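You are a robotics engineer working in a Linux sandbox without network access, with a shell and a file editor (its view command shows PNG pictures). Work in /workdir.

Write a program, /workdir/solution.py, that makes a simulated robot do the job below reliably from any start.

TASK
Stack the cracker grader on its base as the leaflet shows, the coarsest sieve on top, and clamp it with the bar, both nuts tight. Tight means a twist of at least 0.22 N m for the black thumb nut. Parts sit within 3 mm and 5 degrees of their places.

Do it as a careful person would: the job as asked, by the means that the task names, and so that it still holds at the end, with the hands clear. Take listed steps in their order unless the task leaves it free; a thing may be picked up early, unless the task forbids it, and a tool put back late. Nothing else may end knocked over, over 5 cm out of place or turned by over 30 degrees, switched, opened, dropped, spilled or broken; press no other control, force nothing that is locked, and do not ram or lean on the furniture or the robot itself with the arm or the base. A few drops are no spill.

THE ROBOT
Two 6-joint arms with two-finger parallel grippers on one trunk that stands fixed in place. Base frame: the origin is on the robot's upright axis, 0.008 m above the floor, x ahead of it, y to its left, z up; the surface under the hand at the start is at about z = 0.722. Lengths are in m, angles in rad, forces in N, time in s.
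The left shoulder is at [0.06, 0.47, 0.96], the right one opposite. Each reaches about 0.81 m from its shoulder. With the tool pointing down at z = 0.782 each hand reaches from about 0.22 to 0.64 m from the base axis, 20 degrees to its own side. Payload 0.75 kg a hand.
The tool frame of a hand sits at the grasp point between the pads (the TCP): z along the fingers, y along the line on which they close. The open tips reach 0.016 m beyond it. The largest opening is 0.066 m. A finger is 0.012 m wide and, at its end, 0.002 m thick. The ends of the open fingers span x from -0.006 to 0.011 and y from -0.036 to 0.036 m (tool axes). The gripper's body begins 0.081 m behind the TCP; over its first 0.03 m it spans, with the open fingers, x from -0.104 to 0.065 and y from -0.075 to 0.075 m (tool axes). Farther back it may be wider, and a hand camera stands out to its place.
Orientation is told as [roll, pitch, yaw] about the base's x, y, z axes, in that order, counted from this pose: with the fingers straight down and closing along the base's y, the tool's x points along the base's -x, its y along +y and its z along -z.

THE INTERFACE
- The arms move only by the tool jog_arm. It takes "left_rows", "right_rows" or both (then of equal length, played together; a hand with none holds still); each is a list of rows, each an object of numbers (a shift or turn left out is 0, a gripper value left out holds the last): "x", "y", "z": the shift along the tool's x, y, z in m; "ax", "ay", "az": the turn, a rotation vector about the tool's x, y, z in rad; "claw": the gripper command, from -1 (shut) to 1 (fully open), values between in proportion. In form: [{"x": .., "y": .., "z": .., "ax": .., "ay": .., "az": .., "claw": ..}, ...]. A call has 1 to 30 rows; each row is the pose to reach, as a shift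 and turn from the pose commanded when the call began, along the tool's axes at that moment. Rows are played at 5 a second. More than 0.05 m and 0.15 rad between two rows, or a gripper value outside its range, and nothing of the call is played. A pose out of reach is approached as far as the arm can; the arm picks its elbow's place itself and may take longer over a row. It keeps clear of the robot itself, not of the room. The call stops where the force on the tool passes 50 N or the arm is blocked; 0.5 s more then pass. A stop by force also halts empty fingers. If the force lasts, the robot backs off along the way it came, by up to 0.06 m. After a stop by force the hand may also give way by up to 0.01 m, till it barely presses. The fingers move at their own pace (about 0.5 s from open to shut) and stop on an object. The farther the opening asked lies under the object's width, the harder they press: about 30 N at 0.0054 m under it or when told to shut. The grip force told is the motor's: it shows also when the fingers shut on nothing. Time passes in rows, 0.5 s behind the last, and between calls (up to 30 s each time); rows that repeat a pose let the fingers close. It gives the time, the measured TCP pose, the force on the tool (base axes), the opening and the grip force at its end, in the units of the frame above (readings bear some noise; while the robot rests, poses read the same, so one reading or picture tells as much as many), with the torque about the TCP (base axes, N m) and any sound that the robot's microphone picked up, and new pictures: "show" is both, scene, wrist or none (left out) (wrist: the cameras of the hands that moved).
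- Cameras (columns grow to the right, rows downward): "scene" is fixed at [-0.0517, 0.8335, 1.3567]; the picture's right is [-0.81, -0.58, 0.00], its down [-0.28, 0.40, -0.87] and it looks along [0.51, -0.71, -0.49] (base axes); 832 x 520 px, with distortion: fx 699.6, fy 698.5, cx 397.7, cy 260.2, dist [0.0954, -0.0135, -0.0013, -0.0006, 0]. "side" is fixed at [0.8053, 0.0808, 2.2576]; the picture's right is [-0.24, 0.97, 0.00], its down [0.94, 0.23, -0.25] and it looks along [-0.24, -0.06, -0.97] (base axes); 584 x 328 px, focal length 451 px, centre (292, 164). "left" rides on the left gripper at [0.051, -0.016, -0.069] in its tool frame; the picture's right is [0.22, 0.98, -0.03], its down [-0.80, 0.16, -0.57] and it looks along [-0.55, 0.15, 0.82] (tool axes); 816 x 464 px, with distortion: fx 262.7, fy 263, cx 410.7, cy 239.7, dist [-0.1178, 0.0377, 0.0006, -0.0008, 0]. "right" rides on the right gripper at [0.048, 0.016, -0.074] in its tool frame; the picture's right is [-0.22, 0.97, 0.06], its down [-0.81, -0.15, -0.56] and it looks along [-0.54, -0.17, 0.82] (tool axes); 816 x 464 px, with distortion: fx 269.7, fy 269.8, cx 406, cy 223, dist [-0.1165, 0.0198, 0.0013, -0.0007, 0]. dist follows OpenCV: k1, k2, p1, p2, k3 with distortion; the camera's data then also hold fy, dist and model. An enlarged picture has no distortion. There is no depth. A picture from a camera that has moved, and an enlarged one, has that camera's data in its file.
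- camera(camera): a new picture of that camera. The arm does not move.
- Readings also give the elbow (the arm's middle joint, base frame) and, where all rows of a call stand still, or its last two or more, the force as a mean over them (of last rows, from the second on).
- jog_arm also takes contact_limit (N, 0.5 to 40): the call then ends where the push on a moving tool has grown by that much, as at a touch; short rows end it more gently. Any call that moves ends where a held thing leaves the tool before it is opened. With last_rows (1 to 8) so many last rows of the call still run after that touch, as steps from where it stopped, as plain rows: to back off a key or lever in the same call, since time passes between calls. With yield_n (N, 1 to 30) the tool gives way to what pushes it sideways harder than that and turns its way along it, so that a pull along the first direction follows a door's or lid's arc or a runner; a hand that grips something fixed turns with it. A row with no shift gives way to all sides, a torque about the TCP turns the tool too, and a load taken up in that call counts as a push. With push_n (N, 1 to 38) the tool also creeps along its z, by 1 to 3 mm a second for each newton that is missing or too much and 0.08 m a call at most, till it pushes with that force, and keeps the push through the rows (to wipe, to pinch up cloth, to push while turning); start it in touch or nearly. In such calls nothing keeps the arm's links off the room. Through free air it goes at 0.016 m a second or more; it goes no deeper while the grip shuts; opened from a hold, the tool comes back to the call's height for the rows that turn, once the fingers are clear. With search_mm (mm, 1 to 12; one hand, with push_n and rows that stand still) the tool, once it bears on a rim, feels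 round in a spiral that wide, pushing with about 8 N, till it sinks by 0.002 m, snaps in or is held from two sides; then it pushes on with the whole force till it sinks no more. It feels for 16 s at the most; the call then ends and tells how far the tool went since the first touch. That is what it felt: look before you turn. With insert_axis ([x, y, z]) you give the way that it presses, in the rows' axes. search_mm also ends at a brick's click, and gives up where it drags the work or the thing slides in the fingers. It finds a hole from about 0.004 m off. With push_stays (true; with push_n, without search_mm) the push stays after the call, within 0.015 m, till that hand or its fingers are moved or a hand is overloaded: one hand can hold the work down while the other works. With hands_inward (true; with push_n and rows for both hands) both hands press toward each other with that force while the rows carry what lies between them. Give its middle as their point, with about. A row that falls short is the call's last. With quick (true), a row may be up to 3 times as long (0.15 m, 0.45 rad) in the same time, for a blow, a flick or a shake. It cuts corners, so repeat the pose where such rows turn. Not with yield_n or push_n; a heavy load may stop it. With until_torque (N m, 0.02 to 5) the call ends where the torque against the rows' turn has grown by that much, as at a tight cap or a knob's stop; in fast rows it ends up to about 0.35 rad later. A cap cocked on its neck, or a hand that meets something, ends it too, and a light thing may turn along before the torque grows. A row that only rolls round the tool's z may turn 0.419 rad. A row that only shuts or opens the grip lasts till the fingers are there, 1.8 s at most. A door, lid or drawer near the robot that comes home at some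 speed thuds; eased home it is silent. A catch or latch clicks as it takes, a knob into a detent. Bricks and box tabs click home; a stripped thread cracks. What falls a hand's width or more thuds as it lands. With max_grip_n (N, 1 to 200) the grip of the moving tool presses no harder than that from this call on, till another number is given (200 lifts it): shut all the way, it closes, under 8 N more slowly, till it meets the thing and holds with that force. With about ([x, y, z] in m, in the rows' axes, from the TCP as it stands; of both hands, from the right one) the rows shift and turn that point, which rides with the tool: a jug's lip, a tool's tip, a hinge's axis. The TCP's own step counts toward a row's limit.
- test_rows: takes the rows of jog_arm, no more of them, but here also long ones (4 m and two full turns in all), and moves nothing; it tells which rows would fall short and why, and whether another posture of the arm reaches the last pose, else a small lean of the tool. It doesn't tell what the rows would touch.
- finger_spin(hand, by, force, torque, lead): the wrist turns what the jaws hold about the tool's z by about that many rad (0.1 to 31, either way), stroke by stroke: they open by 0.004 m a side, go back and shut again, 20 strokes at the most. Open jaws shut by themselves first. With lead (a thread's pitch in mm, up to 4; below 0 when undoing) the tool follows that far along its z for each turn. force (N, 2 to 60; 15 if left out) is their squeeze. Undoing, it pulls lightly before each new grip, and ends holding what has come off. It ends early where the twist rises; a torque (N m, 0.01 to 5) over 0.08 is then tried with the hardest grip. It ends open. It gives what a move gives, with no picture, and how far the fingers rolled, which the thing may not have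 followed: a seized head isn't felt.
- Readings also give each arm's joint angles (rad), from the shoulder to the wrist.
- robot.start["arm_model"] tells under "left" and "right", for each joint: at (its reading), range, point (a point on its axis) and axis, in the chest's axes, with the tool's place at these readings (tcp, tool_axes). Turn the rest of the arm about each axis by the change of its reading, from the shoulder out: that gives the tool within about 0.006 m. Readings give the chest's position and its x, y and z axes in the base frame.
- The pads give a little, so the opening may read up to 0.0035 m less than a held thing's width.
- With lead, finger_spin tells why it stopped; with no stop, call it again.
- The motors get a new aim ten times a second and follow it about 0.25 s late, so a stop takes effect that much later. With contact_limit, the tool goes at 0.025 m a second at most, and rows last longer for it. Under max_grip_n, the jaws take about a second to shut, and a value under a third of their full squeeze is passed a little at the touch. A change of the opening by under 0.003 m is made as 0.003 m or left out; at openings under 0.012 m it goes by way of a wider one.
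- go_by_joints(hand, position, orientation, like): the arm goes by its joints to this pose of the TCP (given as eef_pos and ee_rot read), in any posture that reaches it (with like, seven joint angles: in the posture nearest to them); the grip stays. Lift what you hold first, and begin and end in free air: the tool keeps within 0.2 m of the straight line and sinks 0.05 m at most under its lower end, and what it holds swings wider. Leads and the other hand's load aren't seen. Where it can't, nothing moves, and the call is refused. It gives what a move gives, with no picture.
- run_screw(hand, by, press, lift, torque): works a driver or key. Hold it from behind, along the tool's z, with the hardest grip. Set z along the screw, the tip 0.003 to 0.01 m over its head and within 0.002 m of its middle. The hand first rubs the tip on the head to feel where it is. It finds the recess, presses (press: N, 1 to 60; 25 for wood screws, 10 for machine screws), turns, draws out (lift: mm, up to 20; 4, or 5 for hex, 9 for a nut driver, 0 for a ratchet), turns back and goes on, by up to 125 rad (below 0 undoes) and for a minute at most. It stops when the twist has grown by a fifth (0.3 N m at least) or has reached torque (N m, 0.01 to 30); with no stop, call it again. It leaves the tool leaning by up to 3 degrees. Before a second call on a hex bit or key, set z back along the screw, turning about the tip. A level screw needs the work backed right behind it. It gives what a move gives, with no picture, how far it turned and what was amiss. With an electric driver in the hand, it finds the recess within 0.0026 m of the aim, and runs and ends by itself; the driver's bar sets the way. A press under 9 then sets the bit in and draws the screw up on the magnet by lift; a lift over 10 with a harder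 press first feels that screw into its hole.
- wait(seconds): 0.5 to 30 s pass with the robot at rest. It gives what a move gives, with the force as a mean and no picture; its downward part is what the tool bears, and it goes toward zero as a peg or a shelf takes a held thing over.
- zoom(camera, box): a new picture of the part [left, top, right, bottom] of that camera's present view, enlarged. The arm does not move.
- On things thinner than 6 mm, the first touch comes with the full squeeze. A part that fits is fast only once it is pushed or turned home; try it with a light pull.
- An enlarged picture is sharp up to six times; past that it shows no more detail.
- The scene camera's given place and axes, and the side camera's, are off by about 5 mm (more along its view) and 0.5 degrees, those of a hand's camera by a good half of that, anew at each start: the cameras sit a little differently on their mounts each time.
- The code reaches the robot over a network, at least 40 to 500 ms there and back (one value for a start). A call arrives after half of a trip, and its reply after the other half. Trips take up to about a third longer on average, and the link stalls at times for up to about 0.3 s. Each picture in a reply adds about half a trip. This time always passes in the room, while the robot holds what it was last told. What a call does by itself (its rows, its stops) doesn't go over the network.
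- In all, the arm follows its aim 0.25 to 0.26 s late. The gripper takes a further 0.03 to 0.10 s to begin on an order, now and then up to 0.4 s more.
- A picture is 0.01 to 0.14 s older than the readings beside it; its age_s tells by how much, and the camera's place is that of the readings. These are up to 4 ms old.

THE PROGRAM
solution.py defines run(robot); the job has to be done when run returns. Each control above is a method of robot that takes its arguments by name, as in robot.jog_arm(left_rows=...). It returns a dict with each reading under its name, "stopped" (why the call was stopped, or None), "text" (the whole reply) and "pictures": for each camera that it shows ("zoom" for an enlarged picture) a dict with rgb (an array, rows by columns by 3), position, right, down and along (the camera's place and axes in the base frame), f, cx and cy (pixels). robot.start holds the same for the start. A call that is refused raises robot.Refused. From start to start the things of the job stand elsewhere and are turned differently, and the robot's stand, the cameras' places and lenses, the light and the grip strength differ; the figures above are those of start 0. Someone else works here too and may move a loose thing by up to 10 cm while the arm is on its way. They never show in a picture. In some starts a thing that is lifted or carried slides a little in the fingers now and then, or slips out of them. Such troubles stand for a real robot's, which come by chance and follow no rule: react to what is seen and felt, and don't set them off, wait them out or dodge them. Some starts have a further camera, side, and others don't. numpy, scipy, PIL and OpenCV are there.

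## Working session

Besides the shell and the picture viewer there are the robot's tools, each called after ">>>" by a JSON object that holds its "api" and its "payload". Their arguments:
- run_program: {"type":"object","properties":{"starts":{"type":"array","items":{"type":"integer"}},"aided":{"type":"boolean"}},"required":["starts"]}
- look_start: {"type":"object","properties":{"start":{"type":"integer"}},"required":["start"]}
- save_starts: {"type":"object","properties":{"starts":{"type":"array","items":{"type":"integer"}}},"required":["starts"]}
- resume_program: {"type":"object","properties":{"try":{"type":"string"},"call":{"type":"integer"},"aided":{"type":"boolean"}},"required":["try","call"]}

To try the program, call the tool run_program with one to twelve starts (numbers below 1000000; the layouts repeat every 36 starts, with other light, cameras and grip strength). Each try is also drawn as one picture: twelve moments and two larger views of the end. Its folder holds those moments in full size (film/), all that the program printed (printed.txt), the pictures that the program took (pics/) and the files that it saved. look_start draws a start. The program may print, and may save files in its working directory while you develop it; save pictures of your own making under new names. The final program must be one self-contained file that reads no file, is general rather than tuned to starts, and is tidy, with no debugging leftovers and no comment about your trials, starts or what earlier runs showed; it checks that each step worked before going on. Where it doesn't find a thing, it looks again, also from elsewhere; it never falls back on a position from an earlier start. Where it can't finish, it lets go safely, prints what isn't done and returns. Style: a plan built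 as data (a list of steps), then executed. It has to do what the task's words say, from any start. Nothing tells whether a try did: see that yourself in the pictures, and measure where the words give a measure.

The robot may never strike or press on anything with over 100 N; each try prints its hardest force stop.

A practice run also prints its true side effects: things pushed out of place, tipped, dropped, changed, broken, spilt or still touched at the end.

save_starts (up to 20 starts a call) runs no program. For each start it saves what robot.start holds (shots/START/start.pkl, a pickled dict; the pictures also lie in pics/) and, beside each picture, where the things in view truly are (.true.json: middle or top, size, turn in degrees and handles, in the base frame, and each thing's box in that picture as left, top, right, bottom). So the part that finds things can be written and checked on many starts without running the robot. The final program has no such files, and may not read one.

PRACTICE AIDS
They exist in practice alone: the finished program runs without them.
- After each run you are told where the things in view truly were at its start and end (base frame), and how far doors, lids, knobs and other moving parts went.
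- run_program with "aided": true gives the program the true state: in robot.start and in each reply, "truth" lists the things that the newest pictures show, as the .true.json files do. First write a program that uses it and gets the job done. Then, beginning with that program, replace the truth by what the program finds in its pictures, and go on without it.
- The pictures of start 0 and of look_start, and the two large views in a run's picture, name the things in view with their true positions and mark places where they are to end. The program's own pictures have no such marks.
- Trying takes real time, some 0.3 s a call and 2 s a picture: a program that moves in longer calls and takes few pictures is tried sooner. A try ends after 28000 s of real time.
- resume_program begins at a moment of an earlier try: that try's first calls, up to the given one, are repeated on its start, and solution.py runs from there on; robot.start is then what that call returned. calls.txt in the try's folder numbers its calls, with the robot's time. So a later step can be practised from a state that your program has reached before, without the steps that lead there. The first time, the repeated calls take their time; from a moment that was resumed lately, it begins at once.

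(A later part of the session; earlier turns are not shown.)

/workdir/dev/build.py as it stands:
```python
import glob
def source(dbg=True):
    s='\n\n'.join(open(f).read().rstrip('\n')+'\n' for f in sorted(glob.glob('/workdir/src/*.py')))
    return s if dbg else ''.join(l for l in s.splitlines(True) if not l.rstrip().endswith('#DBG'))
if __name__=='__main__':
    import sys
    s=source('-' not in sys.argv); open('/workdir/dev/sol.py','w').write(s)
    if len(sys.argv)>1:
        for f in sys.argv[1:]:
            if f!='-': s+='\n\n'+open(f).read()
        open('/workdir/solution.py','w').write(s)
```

```bash
cd /workdir && python3 dev/build.py - && python3 -m py_compile solution.py && wc solution.py && grep -n "LOG\|NOTE\|DRAW\|open(\|truth\|pickle\|imwrite\|DBG" solution.py; cat solution.py | sed -n 1,720p
```

```text
  1984  12405 102023 solution.py
1959:WITHDRAWAL = Step("take the hands away", Job.withdraw)
1982:    if not carry_out(WITHDRAWAL, job, robot):
1983:        left.append(WITHDRAWAL)
"""Stack the cracker grader in the leaflet's order, lay the bar on it and tighten both nuts.

The arms first calibrate themselves from their hand cameras. Every part is then found by
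fitting its outline to the pictures, and every step of the plan is checked the same way.
Lengths are in m and angles in rad; a pose is a 4 x 4 matrix in the base frame.
"""
import contextlib
import copy
import itertools
from collections import namedtuple

import cv2
import numpy as np
from scipy import linalg, ndimage, signal, sparse
from scipy.sparse.csgraph import connected_components, dijkstra
from scipy.spatial.transform import Rotation

MM = 0.001
DEG = np.pi / 180
X, Y, Z = np.eye(3)
FINGERS_DOWN = np.diag([-1.0, 1.0, -1.0])


class Trouble(Exception):
    """A step did not work as planned."""


class NoWay(Trouble):
    """No safe movement was found, so none was made."""


# ---------------------------------------------------------------- geometry

def norm(v):
    return np.linalg.norm(v, axis=-1)


def unit(v):
    return v / np.maximum(norm(v), 1e-12)[..., None]


def wrap(angle, period=2 * np.pi):
    return (angle + period / 2) % period - period / 2


def rot(vector):
    vector = np.array(vector, float)
    return Rotation.from_rotvec(vector.reshape(-1, 3)).as_matrix().reshape(vector.shape + (3,))


def about(axis, angle):
    return rot(np.multiply.outer(angle, axis))


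def frame(turn=np.eye(3), shift=(0, 0, 0)):
    pose = np.zeros(np.broadcast_shapes(np.shape(turn)[:-2], np.shape(shift)[:-1]) + (4, 4))
    pose[..., :3, :3], pose[..., :3, 3], pose[..., 3, 3] = turn, shift, 1
    return pose


def inv(pose):
    return np.linalg.inv(pose)


def carry(pose, points):
    """Points given in the frame `pose`, in the frame that holds it."""
    points = np.asarray(points, float)
    if points.ndim == 1:
        return pose[..., :3, :3] @ points + pose[..., :3, 3]
    return points @ np.swapaxes(pose[..., :3, :3], -1, -2) + pose[..., None, :3, 3]


def raised(pose, height):
    return frame(shift=np.multiply.outer(height, Z)) @ pose


def nudged(pose, step):
    """The pose shifted by step[:3] and turned about its own origin by step[3:]."""
    return frame(rot(step[..., 3:]) @ pose[..., :3, :3], pose[..., :3, 3] + step[..., :3])


def step_to(pose, goal):
    """The step that nudges `pose` onto `goal`."""
    turn = goal[..., :3, :3] @ np.swapaxes(pose[..., :3, :3], -1, -2)
    return np.concatenate([goal[..., :3, 3] - pose[..., :3, 3], Rotation.from_matrix(turn).as_rotvec()], -1)


def tilt_of(pose):
    return np.arccos(np.clip(pose[..., 2, 2], -1, 1))


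def yaw_of(pose):
    return np.arctan2(pose[..., 1, 0], pose[..., 0, 0])


def heading(angle):
    return np.stack([np.cos(angle), np.sin(angle), np.zeros_like(angle)], -1)


def grid(*axes):
    return np.array(list(itertools.product(*axes)), float)


def score_of(option):
    return option[0]


# ---------------------------------------------------------------- the arms

# Corners of one finger: x, y beyond half of the opening, z (tool axes).
FINGER = MM * np.array([(-3, 0, 16), (10, 0, 16), (-3, 3, 16), (10, 3, 16), (-19, 20, -25), (21, 20, -25),
                        (-28, 8, -48), (28, 8, -48), (-28, 25, -48), (28, 25, -48),
                        (-22, 8, -80), (22, 8, -80), (-22, 28, -80), (22, 28, -80)])
# Balls (x, y, z, radius) that fill one finger, and the rest of the hand.
FINGER_BALLS = MM * np.array([(-1, 1.5, 14, 2), (3.5, 1.5, 14, 2), (8, 1.5, 14, 2), (-1, 4.5, 7, 4), (8, 4.5, 7, 4),
                              (-4, 8, -3, 5.5), (8, 8, -3, 5.5), (-8, 11, -15, 7), (10, 11, -15, 7),
                              (-13, 14, -30, 9), (14, 14, -30, 9), (-18, 16, -48, 11), (18, 16, -48, 11),
                              (0, 16, -52, 11), (-11, 18, -68, 13), (11, 18, -68, 13)])
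BODY_BALLS = MM * np.array([(x, y, -88, 17) for x in (-8, 8) for y in range(-64, 65, 16)]
                           + [(30, 0, -88, 20), (53, -10, -80, 19), (53, 10, -80, 19), (-14, 0, -118, 36),
                              (-55, 0, -128, 22), (-90, -10, -120, 27), (-90, 10, -120, 27),
                              (-14, 0, -160, 38), (0, 0, -200, 38)])
FINGERTIP = MM * np.array([3.5, 0, 16])
WIDEST = 0.066
FULL_SQUEEZE = 200
STIFFNESS = np.array([100, 230, 300, 80, 100, 18])


class Arm:
    """One arm: kinematics, calibration, and motion that makes up for its joints' friction.

    Postures are six angles: waist, upper arm from upright, elbow bend, and the wrist's roll, pitch
    and roll. `read` is the posture that the motors tell; the true one lies `offset` from it.
    The fingers grip with `squeeze`, and the hand bears down with `press` (N).
    """

    def __init__(self, robot, name):
        start, model = robot.start, robot.start["arm_model"][name]
        self.robot, self.name = robot, name
        shoulder, elbow, wrist = np.array(model["point"])[[1, 3, 5]]
        self.shoulder, self.side = shoulder + start["chest position"], np.sign(shoulder[1])
        self.upper, self.fore, self.hand = norm(elbow - shoulder), norm(wrist - elbow), norm(model["tcp"] - wrist)
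        crank = np.arccos((elbow - shoulder)[2] / self.upper) * np.sign((elbow - shoulder)[:2] @ (wrist - shoulder)[:2])
        self.limits = np.array(model["range"])[[0, 1, 3, 4, 5, 6]] + np.outer([0.1, 0.005, 0.1, 0.1, 0.1, 0.1], [1, -1])
        self.limits[1:3] += np.array([[1], [-1]]) * (crank - model["at"][1])
        self.limits[2, 0], self.limits[4, 0] = 0.38, 0.3
        self.offset, self.held, self.squeeze, self.press = np.zeros(6), None, FULL_SQUEEZE, 0
        self.take(start)
        self.aim = self.read.copy()
        self.way, self.lag_change = np.zeros(6), np.zeros((2, 6))
        self.told_mount = inv(self.fk(self.read)) @ told_camera_pose(start["pictures"][name])
        self.mount = self.told_mount

    def fk(self, q, joints=False):
        q = np.asarray(q)
        waist = about(Z, q[..., 0])
        forearm = waist @ about(Y, q[..., 1] + q[..., 2])
        tool = forearm @ about(Z, q[..., 3]) @ about(Y, q[..., 4]) @ about(Z, q[..., 5])
        elbow = self.shoulder + self.upper * (waist @ about(Y, q[..., 1]))[..., 2]
        wrist = elbow + self.fore * forearm[..., 2]
        pose = frame(tool, wrist + self.hand * tool[..., 2])
        return (pose, elbow, wrist) if joints else pose

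    def ik(self, pose):
        """The posture for a pose; beyond the arm's reach it is stretched out toward it."""
        d = pose[..., :3, 3] - self.hand * pose[..., :3, 2] - self.shoulder
        waist = np.arctan2(d[..., 1], d[..., 0])
        bend = np.arccos(np.clip((norm(d) ** 2 - self.upper ** 2 - self.fore ** 2) / (2 * self.upper * self.fore), -1, 1))
        lift = np.arctan2(norm(d[..., :2]), d[..., 2]) - np.arctan2(self.fore * np.sin(bend),
                                                                    self.upper + self.fore * np.cos(bend))
        m = about(Y, -lift - bend) @ about(Z, -waist) @ pose[..., :3, :3]
        return np.stack([waist, lift, bend, np.arctan2(m[..., 1, 2], m[..., 0, 2]),
                         np.arccos(np.clip(m[..., 2, 2], -1, 1)), np.arctan2(m[..., 2, 1], -m[..., 2, 0])], -1)

    def slack(self, q):
        """How far a posture lies within the joints' limits."""
        read = q - self.offset
        return np.minimum(read - self.limits[:, 0], self.limits[:, 1] - read).min(-1)

    def jacobian(self, q, point=np.eye(4)):
        """How a frame that rides on the tool shifts and turns with each joint."""
        return step_to(self.fk(q) @ point, self.fk(q + 1e-5 * np.eye(6)) @ point).T / 1e-5

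    def balls(self, q, opening):
        """Centres and radii of balls that fill the fingers, the hand and the forearm."""
        pose, elbow, wrist = self.fk(q, joints=True)
        finger = FINGER_BALLS + [0, opening / 2, 0, 0]
        local = np.vstack([finger, finger * [1, -1, 1, 1], BODY_BALLS])
        forearm = wrist[..., None, :] + np.linspace(0.12, 1, 8)[:, None] * (elbow - wrist)[..., None, :]
        return np.concatenate([carry(pose, local[:, :3]), forearm], -2), np.r_[local[:, 3], np.full(8, 0.04)]

    @property
    def q(self):
        return self.read + self.offset

    @property
    def pose(self):
        return self.fk(self.q)

    def take(self, reply):
        turn = Rotation.from_euler("xyz", reply[self.name + "_ee_rot"]).as_matrix() @ FINGERS_DOWN
        self.read = self.ik(frame(turn, reply[self.name + "_eef_pos"]))
        self.opening = reply[self.name + "_grip_width"]
        self.reply = reply

    def hold(self, thing):
        """Note that the fingers hold this thing now, or nothing."""
        (thing or self.held).ride_on(thing and self)
        self.held = thing

    def aim_anew(self):
        """Command the present posture outright, so that the rows start from a known pose."""
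        self.aim, self.way, self.press = self.read, np.zeros(6), 0
        aim = self.read + self.lag(self.read, 0)
        pose = self.fk(aim)
        angles = Rotation.from_matrix(pose[:3, :3] @ FINGERS_DOWN).as_euler("xyz")
        self.take(self.robot.go_by_joints(hand=self.name, position=pose[:3, 3].tolist(), orientation=angles.tolist(),
                                          like=list(self.reply[self.name + "_joint angles"])))
        self.aim = aim

    def lag(self, q, way):
        """How far the aim has to lead each joint while it turns that way."""
        lever = 0.6 * np.sin(q[1]) + 0.4 * np.sin(q[1] + q[2])
        rising = np.array([0.002, 0.018 - 0.012 * lever, 0.007, -0.002, 0.003, 0.005]) + self.lag_change[0]
        falling = np.array([-0.002, -0.008 - 0.028 * lever, -0.007, -0.009, -0.005, -0.002]) + self.lag_change[1]
        return (rising + falling) / 2 + way * (rising - falling) / 2

    def send(self, aims, opening=None):
        """Play a list of aimed postures, each in as few rows as it needs."""
        aims = np.vstack([self.aim, aims])
        steps = step_to(self.fk(aims[:-1]), self.fk(aims[1:]))
        counts = np.maximum(norm(steps[:, :3]) / 0.045, norm(steps[:, 3:]) / 0.135).astype(int)
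        aims = np.vstack([np.linspace(a, b, count + 2)[1:] for a, b, count in zip(aims, aims[1:], counts)])
        claw = {} if opening is None else {"claw": float(np.clip(2 * opening / WIDEST - 1, -1, 1))}
        for first in range(0, len(aims), 30):
            batch = np.array(aims[first:first + 30])
            steps = step_to(np.eye(4), inv(self.fk(self.aim)) @ self.fk(batch))
            rows = [dict(zip(("x", "y", "z", "ax", "ay", "az"), map(float, step)), **claw) for step in steps]
            self.take(self.robot.jog_arm(max_grip_n=self.squeeze, **{self.name + "_rows": rows}))
            self.aim = batch[-1]
            fell_short = "out of reach" in self.reply["text"] or abs(self.aim - self.read).max() > 0.15
            if why := self.reply["stopped"] or fell_short and "it fell short":
                self.aim_anew()
                raise Trouble(f"the {self.name} arm stopped: {why}")

    def follow(self, postures, speed=1.0, learn=True, opening=None):
        """Go through true postures; `learn` when the way ends in free air, where the lag can be told."""
        corners = np.vstack([self.q, postures]) - self.offset
        fine = np.vstack([np.linspace(a, b, 12)[1:] for a, b in zip(corners, corners[1:])])
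        fine = np.vstack([corners[0], fine])
        steps = step_to(self.fk(fine[:-1]), self.fk(fine[1:]))
        pace = np.max([norm(steps[:, :3]) / 0.026, norm(steps[:, 3:]) / 0.08, abs(np.diff(fine, axis=0)).max(1) / 0.1], 0)
        clock = np.r_[0, np.cumsum(pace / np.repeat(speed * np.ones(len(corners) - 1), 11) + 1e-9)]
        phase = np.linspace(0, 1, int(clock[-1]) + 2)[1:]
        ticks = clock[-1] * (phase - 0.35 * np.sin(2 * np.pi * phase) / (2 * np.pi))
        aims, last, run = [self.aim] * (opening is not None), corners[0], np.zeros(6)
        for q in np.array([np.interp(ticks, clock, column) for column in fine.T]).T:
            way = np.where(abs(q - last) > 3e-4, np.sign(q - last), self.way)
            run = np.where(way == self.way, run, 0) + abs(q - last)
            self.way, last = way, q
            aims.append(q + self.lag(q, way) - self.press * self.jacobian(q)[2] / STIFFNESS)
        self.send(aims + aims[-1:] * (opening is None), opening)
        if learn:
            self.learn(run > 0.01)

    def learn(self, moved):
        """Correct the lag of the joints that have just moved from where they came to rest."""
        miss = np.clip(self.aim - self.read - self.lag(self.read, self.way), -0.01, 0.01) * moved
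        self.lag_change += miss * np.where(np.array([[1], [-1]]) == self.way, 0.7, 0.5)
        self.lag_change = np.clip(self.lag_change, -0.03, 0.03)

    def glide(self, goal, speed=0.3, learn=True):
        """Take the tool to a pose in a straight line."""
        path = self.ik(nudged(self.pose, np.linspace(0, 1, 7)[1:, None] * step_to(self.pose, goal)))
        jump = abs(np.diff(np.vstack([self.q, path]), axis=0)).max()
        if self.slack(path).min() < min(self.slack(self.q), 0) - 0.1 or jump > 1:
            raise Trouble(f"the {self.name} arm cannot reach")
        self.follow(path, speed, learn)

    def back_off(self):
        """Draw the tool away upward, or more along its own axis where the arm is too stretched for that."""
        goals = frame(shift=0.03 * unit(np.linspace(Z, -self.pose[:3, 2], 4))) @ self.pose
        self.glide(goals[np.minimum(self.slack(self.ik(goals)), 0).argmax()])

    def settle(self, goal, within, tries):
        """Bring the tool, or the thing that it holds, onto `goal` by small corrections; gives how far off it stays.

        The joints stick and slip, so each correction turns few of them, and rather not backward.
        """
        point, span = (self.held.own, max(0.7 * self.held.radius, 0.03)) if self.held else (np.eye(4), 0.03)
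        weight = np.array([1, 1, 0.6, span, span, 0.01 if self.held and self.held.shape.round else span])
        for _ in range(tries):
            miss = step_to(self.pose @ point, goal) * weight
            if norm(miss) < within:
                break
            jacobian = self.jacobian(self.q, point) * weight[:, None]
            options, scatter = [], 0.12 * norm(jacobian.T)
            for used in grid(*[(0, 1)] * 6)[1:]:
                square = jacobian.T @ jacobian * np.outer(used, used) + np.diag(scatter ** 2)
                change = np.linalg.solve(square, miss @ jacobian * used)
                reverses = (change * self.way < 0) @ np.array([0.3, 1.5, 0.6, 0.3, 0.4, 0.1])
                left = np.hypot(norm(miss - jacobian @ change), norm(scatter * change))
                options.append((left + (0.03 * used.sum() + 0.15 * reverses) * within, change))
            change = min(options, key=score_of)[1]
            way = np.where(change != 0, np.sign(change), self.way)
< truncated lines 310-424 >
...count(spot)
    pictures = np.bincount(np.unique(np.c_[spot, seen_in], axis=0)[:, 0])
    keep = ((pictures >= 3) & (sightings <= pictures * 1.2))[spot]
    return seen_in[keep], np.unique(spot[keep], return_inverse=True)[1], np.vstack([rays for rays, _ in found])[keep]


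def sums(index, values):
    total = np.zeros((index.max() + 1,) + values.shape[1:])
    np.add.at(total, index, values)
    return total


# How far the joints' offsets and a camera's mount may be from what is told, and a single picture from the calibration.
ARM_DOUBT = np.array([0.02, 0.012, 0.02, 0.06, 0.06, 0.06] + [3 * MM] * 3 + [0.004] * 3)
VIEW_DOUBT = np.array([0.4 * MM, 0.4 * MM, 0.7 * MM, 0.0012, 0.0012, 0.0012])


def adjust_bundle(arms, views, seen_in, spot, rays, gate):
    """Set the arms' offsets and mounts so that the rays meet; gives the spots and the doubt left in the hands' places."""
    poses = np.array([view.pose for view in views])[seen_in]
    lines = unit(np.einsum("nij,nj->ni", poses[:, :3, :3], rays))
    across = np.eye(3) - lines[:, :, None] * lines[:, None]
    spots = np.linalg.solve(sums(spot, across) + 1e-9 * np.eye(3), sums(spot, across @ poses[:, :3, 3:]))[..., 0]
    depth = np.sum((spots[spot] - poses[:, :3, 3]) * poses[:, :3, 2], 1)
    sound = ~np.isin(spot, spot[(depth < 0.08) | (depth > 1.5)])

    prior = np.r_[np.tile(ARM_DOUBT, len(arms)), np.tile(VIEW_DOUBT, len(views))] ** -2
    state = np.r_[np.ravel([np.r_[arm.offset, step_to(arm.told_mount, arm.mount)] for arm in arms]), np.zeros(6 * len(views))]
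    own, errors = state[:12 * len(arms)].reshape(-1, 12), state[12 * len(arms):].reshape(-1, 6)
    owner = np.array([arms.index(view.arm) for view in views])
    columns = np.hstack([12 * owner[seen_in, None] + np.arange(12), own.size + 6 * seen_in[:, None] + np.arange(6)])
    for turn in range(20):
        for arm, values in zip(arms, own):
            arm.offset, arm.mount = values[:6].copy(), nudged(arm.told_mount, values[6:])
        chains = []
        for view, error in zip(views, errors):
            view.locate(error)
            q = view.read + view.arm.offset
            chains.append(np.hstack([view.arm.jacobian(q, view.arm.mount), np.kron(np.eye(2), view.arm.fk(q)[:3, :3]),
                                     np.eye(6)]))
        poses = np.array([view.pose for view in views])[seen_in]
        arrow = spots[spot] - poses[:, :3, 3]
        local = np.einsum("nji,nj->ni", poses[:, :3, :3], arrow)
        depth = np.maximum(local[:, 2:], 0.03)
        shown = local[:, :2] / depth
        miss = shown - rays[:, :2]
        weight = sound / np.sqrt(1 + (norm(miss) / max(0.0022, gate / 3 * 0.7 ** turn)) ** 2) / 0.0016
        by_spot = np.concatenate([np.tile(np.eye(2), (len(rays), 1, 1)), -shown[..., None]], 2)
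        by_spot = by_spot @ np.swapaxes(poses[:, :3, :3], 1, 2) * (weight[:, None] / depth)[..., None]
        by_state = np.zeros((len(rays), 2, len(state) + 1))
        np.put_along_axis(by_state, np.repeat(columns[:, None], 2, 1),
                          np.concatenate([-by_spot, np.cross(by_spot, arrow[:, None])], 2) @ np.array(chains)[seen_in], 2)
        by_state[..., -1] = miss * weight[:, None]
        follows = np.linalg.solve(sums(spot, np.swapaxes(by_spot, 1, 2) @ by_spot) + 400 * np.eye(3),
                                  sums(spot, np.swapaxes(by_spot, 1, 2) @ by_state))
        system = by_state.reshape(miss.size, -1).T @ (by_state - by_spot @ follows[spot]).reshape(miss.size, -1)
        spread = inv(system[:-1, :-1] + np.diag(prior))
        step = -spread @ (system[:-1, -1] + prior * state)
        state += step
        spots -= follows @ np.r_[step, 1]

    doubt = 0
    for index, view in zip(owner, views):
        slope, block = view.arm.jacobian(view.read)[:3], slice(12 * index, 12 * index + 6)
        doubt = max(doubt, np.sqrt(np.trace(slope @ spread[block, block] @ slope.T)))
    return spots[sums(spot, sound & (norm(miss) < 0.004)) >= 3], doubt


def calibrate(arms, views):
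    """Calibrate from loosely matched spots, then again from those that the first result lets be matched."""
    found = [features(view) for view in views]
    spots, doubt = np.zeros((0, 3)), np.inf
    for gate in (0.25, 0.006):
        sightings = tracks(views, found, gate)
        if len(sightings[0]) > 100:
            spots, doubt = adjust_bundle(arms, views, *sightings, gate)
    return spots, doubt


def looking(arm, eye, target, spin):
    """Tool poses that put the camera at `eye` with `target` in the part of the picture above the fingers.

    With no spin the camera is on the side of the hand that faces the shoulder.
    """
    def axes(along, up):
        side = unit(np.cross(up, along))
        return np.stack([side, np.cross(along, side), along], -1)

    along = unit(target - eye)
    outward = unit((eye - arm.shoulder) * [1, 1, 0])
    wanted = rot(along * np.asarray(spin)[..., None]) @ axes(along, outward + 0.5 * Z)
    return frame(wanted @ axes(unit(np.array([0, -0.48, 1])), Y).T, eye) @ inv(arm.mount)


# Postures of the right arm, high over the table, that show all of it and exercise every joint.
SURVEY = np.array([(0.3, -0.1, 1.7, 0.0, 1.2, -0.2), (-0.1, 0.15, 1.4, -0.4, 1.7, -1.75),
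                   (0.9, -0.15, 1.75, -0.8, 1.25, -2.6), (1.05, 0.45, 1.15, -0.9, 1.45, -2.5),
                   (1.1, 0.35, 1.35, -0.9, 0.8, -1.4), (0.9, 0.7, 0.75, 0.0, 1.45, 0.4),
                   (1.0, 0.4, 1.3, 0.45, 0.95, 1.55), (0.6, 0.6, 0.9, 0.1, 1.6, 2.2),
                   (-0.25, 0.4, 1.1, 0.25, 1.5, 2.3), (-0.25, 0.3, 1.25, 0.75, 1.4, 1.15),
                   (-0.4, -0.15, 1.8, 0.85, 0.9, 0.4)])
REST = np.array([-0.1, -0.15, 1.75, 0.0, 1.45, 0.0])


def on_side(arm, postures):
    return postures * [-arm.side, 1, 1, -arm.side, 1, -arm.side]


# ---------------------------------------------------------------- the parts' shapes

class Shape:
    """A part at nominal size, in mm, upright with the middle of its foot at the origin.

    Solids: tubes (x, inner radius, outer radius, foot, top) and boxes (half length, half width, foot, top).
    Edges that show: circles (x, radius, z), sides of cylinders (x, radius, foot, top), and level
    rectangles (half length, half width, z). It is looked for by its level edges at the height `face`, and
    told from other things by its colour on the first of its `swatches`, circles (radius, z); a second one is for comparison.
    """

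    def __init__(self, tubes=(), boxes=(), circles=(), sides=(), rectangles=(), face=0, swatches=()):
        self.face, self.swatches = face * MM, swatches
        self.tubes, self.boxes, self.circles, self.sides, self.rectangles = (
            MM * np.array(rows, float).reshape(-1, width)
            for rows, width in zip((tubes, boxes, circles, sides, rectangles), (5, 4, 3, 4, 3)))
        self.height = max(np.r_[self.tubes[:, 4], self.boxes[:, 3]])
        self.radius = max(np.r_[self.tubes[:, 2], norm(self.boxes[:, :2])])
        self.round = not len(self.boxes)
        self.freedom = np.array([1, 1, 1, 1, 1, not self.round, 1])

    def edges(self, eye):
        """Points on the edges as seen from `eye`, and the edges' directions there."""
        points, directions = [], []

        def line(a, b):
            along = (np.arange(count := int(norm(b - a) / 0.007) + 4) + 1) / (count + 1)
            points.append(a + along[:, None] * (b - a))
            directions.append(np.tile(unit(b - a), (count, 1)))

        for x, radius, z in self.circles:
            angles = np.linspace(0, 2 * np.pi, int(14 + 750 * radius), endpoint=False)
            points.append(radius * heading(angles) + [x, 0, z])
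            directions.append(heading(angles + np.pi / 2))
        for x, radius, foot, top in self.sides:
            for way in (1, -1):
                angle = np.arctan2(eye[1], eye[0] - x) + way * np.arccos(min(1, radius / norm(eye[:2] - [x, 0])))
                line(*(radius * heading(angle) + [[x, 0, foot], [x, 0, top]]))
        for corner in self.rectangles:
            corners = corner * np.array([(1, 1, 1), (-1, 1, 1), (-1, -1, 1), (1, -1, 1), (1, 1, 1)])
            for a, b in zip(corners, corners[1:]):
                line(a, b)
        return np.vstack(points), np.vstack(directions)

    def hides(self, eye, points, grown):
        """Whether the solids, grown by that much, lie between the eye and each point."""
        ray = eye - points + 1e-9
        hidden = np.zeros(len(points), bool)

        def between(axes, low, high):
            a, b = (low - grown - points[:, axes]) / ray[:, axes], (high + grown - points[:, axes]) / ray[:, axes]
            return np.maximum(np.minimum(a, b).max(1), 0), np.minimum(np.maximum(a, b).min(1), 1)

        for x, inner, outer, foot, top in self.tubes:
            enter, leave = between([2], foot, top)
            start = points[:, :2] - [x, 0]
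            closest = np.clip(-np.sum(start * ray[:, :2], 1) / norm(ray[:, :2]) ** 2, enter, leave)
            radii = norm(start + np.array([enter, leave, closest])[..., None] * ray[:, :2])
            hidden |= (enter < leave) & (radii[2] < outer + grown) & (radii.max(0) > inner - grown)
        for length, width, foot, top in self.boxes:
            enter, leave = between([0, 1, 2], np.array([-length, -width, foot]), np.array([length, width, top]))
            hidden |= enter < leave
        return hidden

    def distance(self, points):
        """Signed distance from points to the solids."""
        def outside(*excess):
            return np.sqrt(sum(np.maximum(e, 0) ** 2 for e in excess)) + np.minimum(np.max(excess, 0), 0)

        x, y, z = np.moveaxis(points, -1, 0)
        found = [outside(abs(x) - length, abs(y) - width, np.maximum(foot - z, z - top))
                 for length, width, foot, top in self.boxes]
        for middle, inner, outer, foot, top in self.tubes:
            radius = np.hypot(x - middle, y)
            found.append(outside(np.maximum(radius - outer, (inner or -1) - radius), np.maximum(foot - z, z - top)))
        return np.min(found, 0)


def on_posts(*rows):
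    return [(x,) + row for x in (POST, -POST) for row in rows]


POST = 84.15
RING_WALL = [(0, 59.5, 65.9, 44, 50.2), (0, 61, 65.9, 44, 51.6)]
RING_EDGES = [(0, 59.5, 44.6), (0, 59.6, 50.2), (0, 65.9, 44.3), (0, 65.9, 51.6)]
RING = Shape(tubes=RING_WALL, circles=RING_EDGES, face=50, swatches=[(63, 51.6), (42, 44.3)])
BASE = Shape(tubes=RING_WALL + on_posts((0, 6.5, 44, 183.7), (0, 3.7, 183, 205.8)), boxes=[(100, 75, 0, 44.3)],
             circles=RING_EDGES + on_posts((6.5, 183.7), (2.9, 205.8)), sides=on_posts((6.5, 46, 183), (3.75, 184, 205)),
             face=50)
WALL = [(0, 59.6, 62.5, 7, 34), (0, 61, 62.5, 7, 35)]
RIM = dict(circles=[(0, 62.55, 35), (0, 59.65, 34), (0, 62.65, 7)], sides=[(0, 62.5, 7, 35)], face=35,
           swatches=[(59.6, 25)])
SIEVE = Shape(tubes=WALL + [(0, 55, 58.6, 0, 7)], **RIM)
PAN = Shape(tubes=WALL + [(0, 0, 58.6, 0, 7)], **RIM)
LID = Shape(tubes=[(0, 0, 58.6, 0, 7), (0, 0, 62.5, 7, 9), (0, 0, 15, 9, 24.9)],
            circles=[(0, 62.65, 7), (0, 62.35, 8.8), (0, 14.9, 9.7), (0, 14.9, 24.8)], sides=[(0, 14.9, 10, 25)], face=9,
            swatches=[(7, 25), (50, 9.5)])
BESIDE_LID = copy.copy(LID)
BAR = Shape(boxes=[(99.8, 12.9, 0, 12)], circles=on_posts((4.8, 12)), rectangles=[(99.8, 12.8, 12), (99.8, 12.9, 0.1)],
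            face=12)
NUT = Shape(tubes=[(0, 4.3, 14.7, 3, 13), (0, 4.3, 9, 0, 3)], sides=[(0, 14.8, 3, 13)],
            circles=[(0, 9.1, 0), (0, 14.7, 3), (0, 14.7, 13), (0, 4.3, 13)], face=12, swatches=[(9, 13), (30, 0)])


class Thing:
    """A part of the grader and where it is believed to be. It may ride on a carrier, a hand or the base;
    `own` is its pose in the carrier's frame."""

    def __init__(self, name, shape, pose=None, scale=1.0, colour="pale"):
        self.name, self.shape, self.own, self.scale, self.colour, self.carrier = name, shape, pose, scale, colour, None

    @property
    def pose(self):
        return self.own if self.carrier is None else self.carrier.pose @ self.own

    @pose.setter
    def pose(self, pose):
        self.own = pose if self.carrier is None else inv(self.carrier.pose) @ pose

    def ride_on(self, carrier):
        self.carrier, self.pose = carrier, self.pose

    @property
    def place(self):
        return self.pose[:3, 3]

    @property
    def height(self):
        return self.shape.height * self.scale

    @property
    def radius(self):
        return self.shape.radius * self.scale

    @property
    def pivot(self):
        """The point about which it may have turned: the fingertips that hold it, else the middle of its face."""
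        return carry(self.carrier.pose, FINGERTIP) if isinstance(self.carrier, Arm) else self.at(Z * self.shape.face / MM)

    @property
    def outline(self):
        return self.edges(self.place + X)[0]

    def local(self, points):
        return (points - self.place) @ self.pose[:3, :3] / self.scale

    def at(self, points):
        """Points of the nominal shape, in mm, in the base frame."""
        return carry(self.pose, np.asarray(points) * MM * self.scale)

    def edges(self, eye):
        points, directions = self.shape.edges(self.local(eye))
        return self.at(points / MM), directions @ self.pose[:3, :3].T

    def distance(self, points):
        return self.shape.distance(self.local(points)) * self.scale


def surroundings(part):
    """Points on a part and, if it is small, around it."""
    return np.vstack([part.outline, part.at(grid((-25, 25), (-25, 25), [5]))])


def hidden_by(things, balls, eye, points, own=None):
    """Which points the things, or the balls of the arms, hide from the eye."""
    hidden = np.zeros(len(points), bool)
    for thing in things:
        ends = points if thing is own else points + 4 * MM * unit(eye - points)
        hidden |= thing.shape.hides(thing.local(eye), thing.local(ends), (-0.3 if thing is own else 0.5) * MM)
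    for centres, radii in balls:
        lines = unit(points - eye)
        along = np.clip(lines @ (centres - eye).T, 0, norm(points - eye)[:, None] - 3 * MM)
        hidden |= (norm(eye + along[..., None] * lines[:, None] - centres) < 1.15 * radii + MM).any(1)
    return hidden


# ---------------------------------------------------------------- fitting shapes to pictures

class Scan:
    """A picture's contrast on short lines across the edges of a thing, where it is believed to be.

    `strength[i, j]` is for point i, at `(j - STEPS) * step` across its edge, measured at the thing.
    """
    STEPS = 20

    def __init__(self, view, thing, things, reach):
        self.view, self.thing = view, thing
        eye = view.pose[:3, 3]
        points, directions = thing.edges(eye)
        shown = view.sees(points, things, thing)
        self.points, directions = points[shown], directions[shown]
        self.normals = unit(np.cross(self.points - eye, directions))
        if len(self.points) < 6:
```

```bash
cd /workdir && grep -n "#DBG" src/* | cut -c1-170; awk 'length>120' solution.py | wc -l; awk 'length>130' solution.py | wc -l
```

```text
src/b_arm.py:201:            a0=self.aim#DBG
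src/b_arm.py:203:            NOTE(self.name,before,a0,self.aim,self.read,change,self.lag(before,way),step_to(goal,self.pose@point))#DBG
src/e_fit.py:133:    DRAW(views,movers,things)#DBG
src/f_room.py:137:                LOG('no way to look',arm.name,reluctance)#DBG
src/h_find.py:88:    before=[thing.pose]#DBG
src/h_find.py:93:        LOG('rec',thing.name,len(views),step_to(before[0],thing.pose)*1000,'out %.2f match %.2f'%(standing_out,match),colour_of(thing,views,things))#DBG
src/i_leaflet.py:44:    LOG('leaflet',yellow_up,blue_up); im=view.colours(points)[...,::-1]; m=im.copy(); m[is_yellow]=(0,255,255); m[is_blue]=(255,0,0); m[~seen]=0; cv2.
src/j_wrench.py:21:        LOG('wrench',arm.name,'sweep',round(self.sweep/DEG),'lean',round(180-tilt_of(arm.pose)/DEG),'left %.1f'%self.turn_left)#DBG
src/j_wrench.py:40:        LOG('swing %.2f left %.1f open %.1f T %.2f'%(angle,self.turn_left,arm.opening*1000,torque[2] + np.cross(arm.pose[:3, 3] - nut.place, force)[2])
src/j_wrench.py:57:            LOG('creep',creep*1000,'drift',self.drift*self.sweep*1000,'sweep',round(self.sweep/DEG))#DBG
src/j_wrench.py:97:                LOG('twist %.2f'%twist)#DBG
src/k_job.py:55:        LOG('calibrated',len(self.spots),round(doubt*1000,2))#DBG
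src/k_job.py:99:        LOG('found',part.name,part.place*1000,round(tilt_of(part.pose)/DEG,1),TRUE(part))#DBG
src/k_job.py:143:                LOG('base',self.base.place*1000,self.base.pose[:2,2]/DEG,round(yaw_of(self.base.pose)/DEG,1),round(self.base.scale,4),TRUE(self.base),STA
src/k_job.py:193:        before=[self.base.pose]#DBG
src/k_job.py:200:            match = refine(doubts, seen, self.things, 2 * VIEW_DOUBT)#DBG
src/k_job.py:201:            LOG('gauge',part.name,'%.2f'%match,'base',step_to(before[0],self.base.pose)[[0,1,2,5]]*1000,'miss',step_to(self.seat_pose(seat, part.pose), p
src/k_job.py:227:        LOG('around',part.name,step_to(part.pose@grip,arm.pose)*1000)#DBG
src/k_job.py:234:        LOG('take',part.name,arm.name,'effort %.2f'%move.effort,'lean',round(180-tilt_of(move.grip)/DEG))#DBG
src/k_job.py:241:        LOG('shut',round(arm.opening*1000,1))#DBG
src/k_job.py:286:                LOG('lower',round(height*1000),step_to(place,part.pose)*1000)#DBG
src/k_job.py:291:        LOG('set down',part.place*1000,TRUE(part))#DBG
src/k_job.py:334:        im=cv2.cvtColor((rough*400).clip(0,255).astype(np.uint8),8); [cv2.circle(im,tuple(((p[1::-1,3]-cells[0,0,1::-1])/CELL).astype(int).tolist()),2,(0
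src/k_job.py:381:            LOG('relay? direct %.2f best %.2f'%(min(ways[:2],key=score_of)[0],min(ways,key=score_of)[0]),min(ways,key=score_of)[1].goal[:3,3])#DBG
src/k_job.py:451:        LOG('fitted',part.name,TRUE(self.base),STACK(self))#DBG
src/k_job.py:521:        LOG('tightened %.2f gap %.2f left %.1f'%(twist,gap*1000,wrench.turn_left),TRUE(nut),TRUE(self.base))#DBG
src/k_job.py:535:        LOG('nudge',arm.name,'%.2f'%effort,round(180-tilt_of(grip)/DEG),rim.pose[:2,1])#DBG
src/k_job.py:542:            LOG('push',step_to(np.eye(4),inv(rim.pose)@arm.pose@inv(grip))[:3]*1000,round(gap*1000,1),STACK(self))#DBG
src/k_job.py:589:        LOG('near',height,step_to(raised(seat,entry),part.pose)[:3]*1000)#DBG
src/k_job.py:598:        LOG('down',step_to(seat,part.pose)[:3]*1000)#DBG
src/l_plan.py:34:            _tb.print_exc(-3,file=_sys.stdout) if 'reach' in str(trouble) or 'way' in str(trouble) else 0#DBG
39
1
```

```bash
cd /workdir && grep -v "#DBG" src/k_job.py | sed -n 1,330p
```

```text
# ---------------------------------------------------------------- the job

# A part's place on the base (mm): along the line of the posts, its foot's height, and how far above that it first touches.
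Seat = namedtuple("Seat", "x z entry")
LAYER_SEATS = [Seat(0, 45.6 + 28.05 * layer, 7) for layer in range(5)]
BAR_SEAT = Seat(0, 184, 22)
ONE_HANDED = (LID, NUT)

TABLE_HEIGHTS = np.arange(0.7, 0.765, 0.008)
TABLE_MIDDLE, TABLE_HALF = (0.5, 0.05), (0.32, 0.75)
LOOSE_DOUBT = doubt_of(3 * MM, 4 * MM, 0.05, 0.03)


class Job:
    """What is known of the grader, and the steps that put it together. A step raises Trouble where it
    did not work, and may then be taken again."""

    def __init__(self, robot):
        self.arms = [Arm(robot, name) for name in ("left", "right")]
        self.room = Room(self.arms, TABLE_HEIGHTS[-1])
        self.things = self.room.things
        self.base = Thing("base", BASE)
        self.layers = [Thing("pan", PAN), Thing("fine sieve", SIEVE, colour="blue"),
                       Thing("medium sieve", SIEVE, colour="yellow"), Thing("coarse sieve", SIEVE, colour="red"),
                       Thing("lid", LID, colour="black")]
        self.bar = Thing("bar", BAR)
        self.nuts = [Thing("nut", NUT, colour="black") for _ in range(2)]
        self.nut_for, self.cleared, self.astray, self.tried, self.grips_used = {}, [], set(), set(), []
        self.survey, self.surveys, self.spots, self.sheets, self.ground = [], 0, None, [], []

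    # ---- looking

    def look_around(self):
        """Pictures of the whole table, from other postures each time."""
        random, views = np.random.default_rng(self.surveys), []
        for arm in self.arms:
            self.room.rest(arm)
        for arm in self.arms:
            for posture in SURVEY + bool(self.surveys) * random.uniform(-1, 1, SURVEY.shape) * [0.1, 0, 0, 0.15, 0.1, 0.3]:
                arm.follow([on_side(arm, posture)], 1.3)
                views.append(self.room.photo(arm))
            arm.follow([on_side(arm, REST)], 1.3)
        self.surveys += 1
        return views

    def nearest_arm(self, place):
        return min(self.arms, key=lambda arm: norm(arm.shoulder - place))

    def calibrate(self):
        for arm in self.arms:
            arm.aim_anew()
            arm.follow([arm.q + [0, -0.15, 0, 0, 0.1, 0], on_side(arm, REST)])
        self.survey += self.look_around()
        self.spots, doubt = calibrate(self.arms, self.survey)
        if doubt > 1.3 * MM:
            raise Trouble("the pictures do not tell where the hands are")

    def search_for_base(self, views):
        """Find the base's ring, or the topmost part on it, anywhere on the table; then the line of its posts."""
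        stacked = [part for part in [*self.layers, self.bar] if part.carrier is self.base]
        if stacked:
            top, above = copy.copy(stacked[-1]), stacked[-1].own
            top.ride_on(None)
            found = find(top, doubt_of(3 * MM, MM, turn=0.03), views, [], TABLE_MIDDLE, TABLE_HALF, [top.place[2]])
        else:
            top, above = Thing("ring", RING, scale=self.base.scale, colour="black"), np.eye(4)
            found = find(top, doubt_of(2 * MM, 4 * MM, size=0.04), views, [], TABLE_MIDDLE, TABLE_HALF, TABLE_HEIGHTS)
        if not found:
            return False
        options = []
        for yaw in np.arange(0, 180, 15) * DEG if top.shape.round else (0, np.pi):
            self.base.pose, self.base.scale = top.pose @ frame(about(Z, yaw)) @ inv(above), top.scale
            options.append((search(self.base, doubt_of(tilt=0.005, turn=0.08), views, self.things), self.base.pose))
        self.base.pose = max(options, key=score_of)[1]
        return recognise(self.base, doubt_of(2 * MM, 2 * MM, 0.01, 0.02, 0 if stacked else 0.02), views, self.things)

    def find_base(self):
        if not self.search_for_base(self.survey):
            self.survey = self.look_around()
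            raise Trouble("the base is not to be seen")
        self.room.table = self.base.place[2]
        self.sheets = standing_sheets(self.spots, self.room.table)
        self.room.obstacles += self.sheets
        self.things.append(self.base)
        self.ground += list(self.base.at(grid((-90, 90), (-65, 65), [0])))

    def search_for(self, part, views, middle, half, heights=(MM, BOARD + MM)):
        """Find a loose part; it is taken to lie level unless it clearly rests on an edge."""
        if not find(part, LOOSE_DOUBT, views, self.things, middle, half, self.room.table + np.array(heights)):
            return False
        turn = part.pose[:3, :3]
        if not part.shape.round:
            along = unit(turn[:, 0] * [1, 1, abs(turn[2, 0]) > 1.5 * DEG])
            turn = np.c_[along, unit(np.cross(Z, along)), unit(np.cross(along, np.cross(Z, along)))]
        elif tilt_of(part.pose) * part.radius < 4.5 * MM:
            turn = np.eye(3)
        part.pose = frame(turn, part.at(Z * part.shape.face / MM)) @ frame(shift=-Z * part.shape.face * part.scale)
        return True

    def find_parts(self):
        for part in [*self.layers[::-1], self.bar, *self.nuts]:
            if part not in self.things:
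                part.scale = self.base.scale
                if not self.search_for(part, self.survey, TABLE_MIDDLE, TABLE_HALF):
                    self.survey = self.look_around()
                    raise Trouble(f"the {part.name} is not to be seen")
                self.things.append(part)
                self.ground.append(part.place)

    def read_leaflet(self):
        for distance, elevation in ((0.4, 0.7), (0.3, 1.0), (0.5, 0.45)):
            for sheet in sorted(self.sheets, key=lambda sheet: norm(sheet.place - self.base.place)):
                points = sheet.at(grid((-200, -100, 0, 100, 200), (-130, -50, 30, 110), [5]))
                view, = self.room.look([self.nearest_arm(sheet.place)], points, distance, elevation, facing=sheet.pose[:3, 2])
                if upper := upper_colour(sheet, view, self.things):
                    self.layers[1:3] = sorted(self.layers[1:3], key=lambda sieve: sieve.colour == upper)
                    return
        self.survey += self.look_around()
        self.sheets = standing_sheets(calibrate(self.arms, self.survey)[0], self.room.table)
        self.room.obstacles[1:] = self.sheets
        raise Trouble("the leaflet does not show the sieves' order")

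    def seat_pose(self, seat, like=None):
        """The pose of a part on a seat, turned about the base's axis as the pose `like` is."""
        yaw = 0 if like is None else yaw_of(inv(self.base.pose) @ like)
        if seat == BAR_SEAT:
            yaw = np.pi * np.round(yaw / np.pi)
        return frame(self.base.pose[:3, :3] @ about(Z, yaw), self.base.at([seat.x, 0, seat.z]))

    def measure_base(self, size=0.0):
        """Look at the base closely, from three sides, and give the pictures; where it is gone, look for it."""
        for _ in range(2):
            free = [arm for arm in self.arms if not arm.held]
            views = self.room.look([free[0], free[-1], free[0]], self.base.outline, 0.28, 0.5, self.base)
            doubt = doubt_of(2 * MM, MM, 0.006, 0.02, size)
            pushed = [Guess(self.base.pose, doubt_of(by * MM, turn=0.011 * by)) for by in (5, 10)]
            if recognise(self.base, doubt, views, self.things, least=CLEAR_MATCH, guesses=pushed):
                for thing in self.things:
                    thing.scale = self.base.scale
                self.astray.discard(self.base)
                return views
            self.put_back()
            if not self.search_for_base(self.look_around()):
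                break
        raise Trouble("the base is not to be seen")

    def find_on_stack(self, part, seat):
        """Whether a part that was near the base is seen on it: where it was, on its seat, or anywhere else."""
        if norm((part.place - self.base.place)[:2]) > 0.17:
            return False
        points = self.base.at(grid((-100, 0, 100), (-70, 0, 70), (seat.z + 5, seat.z + 35)))
        views = self.room.look([*self.arms, self.nearest_arm(part.place)], points, 0.3, 0.7, part)
        seated = [Guess(raised(self.seat_pose(seat), share * seat.entry * MM), LOOSE_DOUBT) for share in (0, 0.5, 1)]
        return (recognise(part, LOOSE_DOUBT, views, self.things, least=CLEAR_MATCH, guesses=seated)
                or self.search_for(part, views, self.base.place, 0.12, np.arange(0.04, self.base.height + 0.01, 0.008)))

    def find_on_table(self, part):
        """Whether a part is seen around where it was, or else anywhere on the table."""
        around = np.r_[part.place[:2], self.room.table] + grid((-0.15, 0, 0.15), (-0.15, 0, 0.15), [0.02])
        views = self.room.look([self.nearest_arm(part.place)] * 3, around, 0.3, 1.1, part)
        if self.search_for(part, views, part.place, 0.16):
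            return True
        views += self.look_around()
        return (self.search_for(part, views, TABLE_MIDDLE, TABLE_HALF)
                or self.search_for(part, views, part.place, 0.25, np.arange(0.02, self.base.height, 0.012)))

    def find_again(self, part, seat):
        for arm in self.arms:
            self.room.rest(arm)
            arm.open_to(WIDEST)
        if not (self.find_on_stack(part, seat) or self.find_on_table(part)):
            self.astray.add(self.base)
            raise Trouble(f"the {part.name} is not to be seen")
        self.astray.discard(part)

    def gauge(self, arm, part, seat, looks):
        """Compare a part with its seat in the arm's picture, and in the other hand's from `looks` new places
        (with none, from where it is)."""
        other, small = self.room.other(arm), part.shape is NUT
        points = np.vstack([part.outline, raised(part.pose, -0.04)[:3, 3]])
        if not small:
            points = np.vstack([points, self.base.outline[self.base.local(self.base.outline)[:, 2] > (seat.z - 60) * MM]])
        own = [self.room.photo(arm, points if small else None)]
        views = self.room.look([other] * looks, points, *((0.16, 0.2) if small else (0.22, 0.5)), part, unlike=own)
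        return self.compare(part, seat, (views or [self.room.photo(other, points)]) + own)

    def compare(self, part, seat, views):
        """Fit a part and the base to the same pictures; gives how far the part is from its seat: aside, above and in tilt."""
        doubts = {self.base: doubt_of(MM, 0.4 * MM, 0.001, 0.005), part: doubt_of(1.5 * MM, 1.5 * MM, 0.025, 0.015)}

        def fit(centred, guess=None):
            seen = [centred_on(part, view, self.things) if centred else view for view in views]
            search(self.base, (1.5 + centred) * doubts[self.base], seen, self.things)
            follow_guess(part, guess, seen, self.things)
            search(part, doubts[part], seen, self.things)
            return refine(doubts, seen, self.things, 2 * VIEW_DOUBT)

        if not best_fit(fit, [[False], [True]] + [[False, guess] for guess in slips(part)], self.things, CLEAR_MATCH):
            self.astray.add(self.base)
            raise Trouble(f"the {part.name} and the base are not seen where they should be")
        miss = step_to(self.seat_pose(seat, part.pose), part.pose)
        return norm(miss[:2]), miss[2], norm(miss[3:])

    # ---- taking and putting

    def reach_for(self, arm, part, grip):
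        """Bring the open fingers around a part, looking at it on the way."""
        whole = self.base if part.carrier is self.base else part
        arm.open_to(HANDLES[part.shape].opening * MM)
        self.room.travel(arm, arm.ik(raised(part.pose @ grip, HOVER)))
        for height, doubt in ((0.6 * HOVER, doubt_of(2.5 * MM, 1.5 * MM, 0, 0.02)), (0, doubt_of(MM, 0.7 * MM, 0, 0.01))):
            view = self.room.photo(arm, surroundings(part) if part.shape is NUT else None)
            if not recognise(whole, doubt, [view], self.things, by_colour=height > 0):
                self.astray.add(whole)
                raise Trouble(f"the {part.name} is not where it was")
            if height:
                arm.glide(raised(part.pose @ grip, height))
                arm.settle(raised(part.pose @ grip, height), 2 * MM, 4)
                arm.glide(part.pose @ grip)
        miss = arm.settle(part.pose @ grip, MM, 6)
        if miss > 3 * MM:
            self.astray.add(part)
            raise Trouble(f"the fingers do not get around the {part.name}")

    def take(self, part, move):
        arm, part.pose = move.arm, move.start
        self.grips_used.append((part, arm, move.grip))
        self.reach_for(arm, part, move.grip)
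        if part.place[2] < self.room.table + 0.03:
            self.cleared.append(frame(about(Z, yaw_of(part.pose)), part.place))
        self.astray.add(part)
        arm.open_to(0)
        if not has_in_fingers(arm, part):
            raise Trouble(f"the fingers missed the {part.name}")
        giver = part.carrier
        arm.hold(part)
        if giver in self.arms:
            giver.held = None
            self.let_go(giver, part)
            self.room.rest(giver)
        else:
            arm.glide(raised(arm.pose, 0.03))
        self.check_hold(arm)

    def hand_over(self, part, give, take):
        self.room.travel(give.arm, give.arm.ik(give.goal @ inv(part.own)))
        self.check_hold(give.arm)
        give.arm.settle(give.goal, 2 * MM, 4)
        self.take(part, take._replace(start=part.pose @ inv(give.goal) @ take.start))

    def check_hold(self, arm):
        """See that the part is still in the fingers, and how it lies in them."""
        part = arm.held
        if not has_in_fingers(arm, part):
            raise Trouble(f"the {part.name} slipped out of the fingers")
        view = self.room.photo(arm, part.outline if part.shape is NUT else None)
        recognise(part, doubt_of(2.5 * MM, 1.5 * MM, 0.01, 0.02), [view], self.things, by_colour=False, guesses=slips(part))

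    def let_go(self, arm, part):
        arm.ease()
        if arm.held:
            arm.hold(None)
        arm.open_to((HANDLES[part.shape].width * part.scale + 13) * MM)
        arm.back_off()

    def set_down(self, arm, place):
        """Lower the held part onto the bar, or onto the table or a board, whichever it meets."""
        part = arm.held
        self.room.travel(arm, arm.ik(raised(place, 0.03) @ inv(part.own)))
        self.check_hold(arm)
        arm.settle(raised(place, 0.02), 2 * MM, 4)
        if place[2, 3] > self.room.table + 0.03:
            feel_down(arm, place, MM)
        else:
            for height in np.arange(0.006, -0.02, -0.004):
                arm.glide(raised(place, height) @ inv(part.own), learn=False)
                if part.place[2] > place[2, 3] + height + 4 * MM:
                    break
        self.let_go(arm, part)
        part.pose = frame(about(Z, yaw_of(part.pose)), part.place)
        views = [self.room.photo(arm)] + self.room.look([arm], surroundings(part), 0.22, 0.8, part)
        if recognise(part, doubt_of(3 * MM, 2 * MM, turn=0.03), views, self.things):
            self.astray.discard(part)

    def gap_around(self, part, place):
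        """How far a part would be from all other things at that place."""
        points = carry(place @ inv(part.pose), np.vstack([part.outline, part.place]))
        return min(thing.distance(points).min() for thing in self.things + self.room.obstacles if thing is not part)

    def put_back(self):
        """Set what the hands hold down where it, or else another part, has lain, or between such places."""
        between = [frame(shift=(a + b) / 2) for a, b in itertools.combinations(self.ground, 2)]
        for arm in self.arms:
            if part := arm.held:
                for place in self.cleared[::-1] + [place for place in between if self.gap_around(part, place) > 0.01]:
                    effort = efforts(self.room, arm, part, place, 0.03, inv(part.own)[None])
                    if np.isfinite(effort.min()) and self.gap_around(part, place) > 0:
                        self.set_down(arm, alike(part, place)[effort.argmin()])
                        break
                else:
                    raise Trouble(f"there is no place to set the {part.name} down")

    def free_places(self, part):
        """Places between the arms where the table has room for a round part and shows no edge, each with a cost."""
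        middle = np.array([0.42, 0, self.room.table + BOARD / 2])
        cells = level_cells(middle, 0.4) + Z * middle[2]
        views = self.room.look(self.arms, middle + grid((-0.15, 0, 0.15), (-0.25, 0, 0.25), [0]), 0.4, 1.2)
        edges, shown = chart(views, cells, self.things)
        rough = np.where(shown, ndimage.gaussian_filter(abs(edges), 1), 0.55)
        hull = cv2.convexHull(np.array(self.ground, np.float32)[:, :2].copy())
        options, chosen = [], []
        for point in middle + grid(np.arange(-0.2, 0.2, 0.015), np.arange(-0.24, 0.25, 0.015), [0]):
            outside = -cv2.pointPolygonTest(hull, tuple(point[:2]), True)
            if outside < part.radius + 8 * MM and (gap := self.gap_around(part, frame(shift=point))) > 0.01:
                roughness = rough[norm(cells - point) < part.radius + 8 * MM].max()
                far = sum(max(norm((point - arm.shoulder)[:2]) - 0.52, 0) ** 2 for arm in self.arms)
                cost = (8 if part.shape is NUT else 2) * roughness ** 2 + 0.5 * max(1.5 - gap / 0.015, 0)
                if outside < 0 or roughness < 0.4:
                    options.append((cost + 50 * far + max(1 - gap / 0.06, 0), cost, point))
        for _, cost, point in sorted(options, key=score_of):
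            if len(chosen) < 30 and all(norm(point - other[:3, 3]) > 0.025 for _, other in chosen):
                chosen.append((cost, frame(shift=point)))
        return chosen

    def passing_places(self, part):
        """Where a part can change hands, each place with a cost and the room that each hand has there.

        A part with room for two hands is passed in the air, each hand keeping to its side; the others are set down.
        """
        if part.shape not in ONE_HANDED:
```

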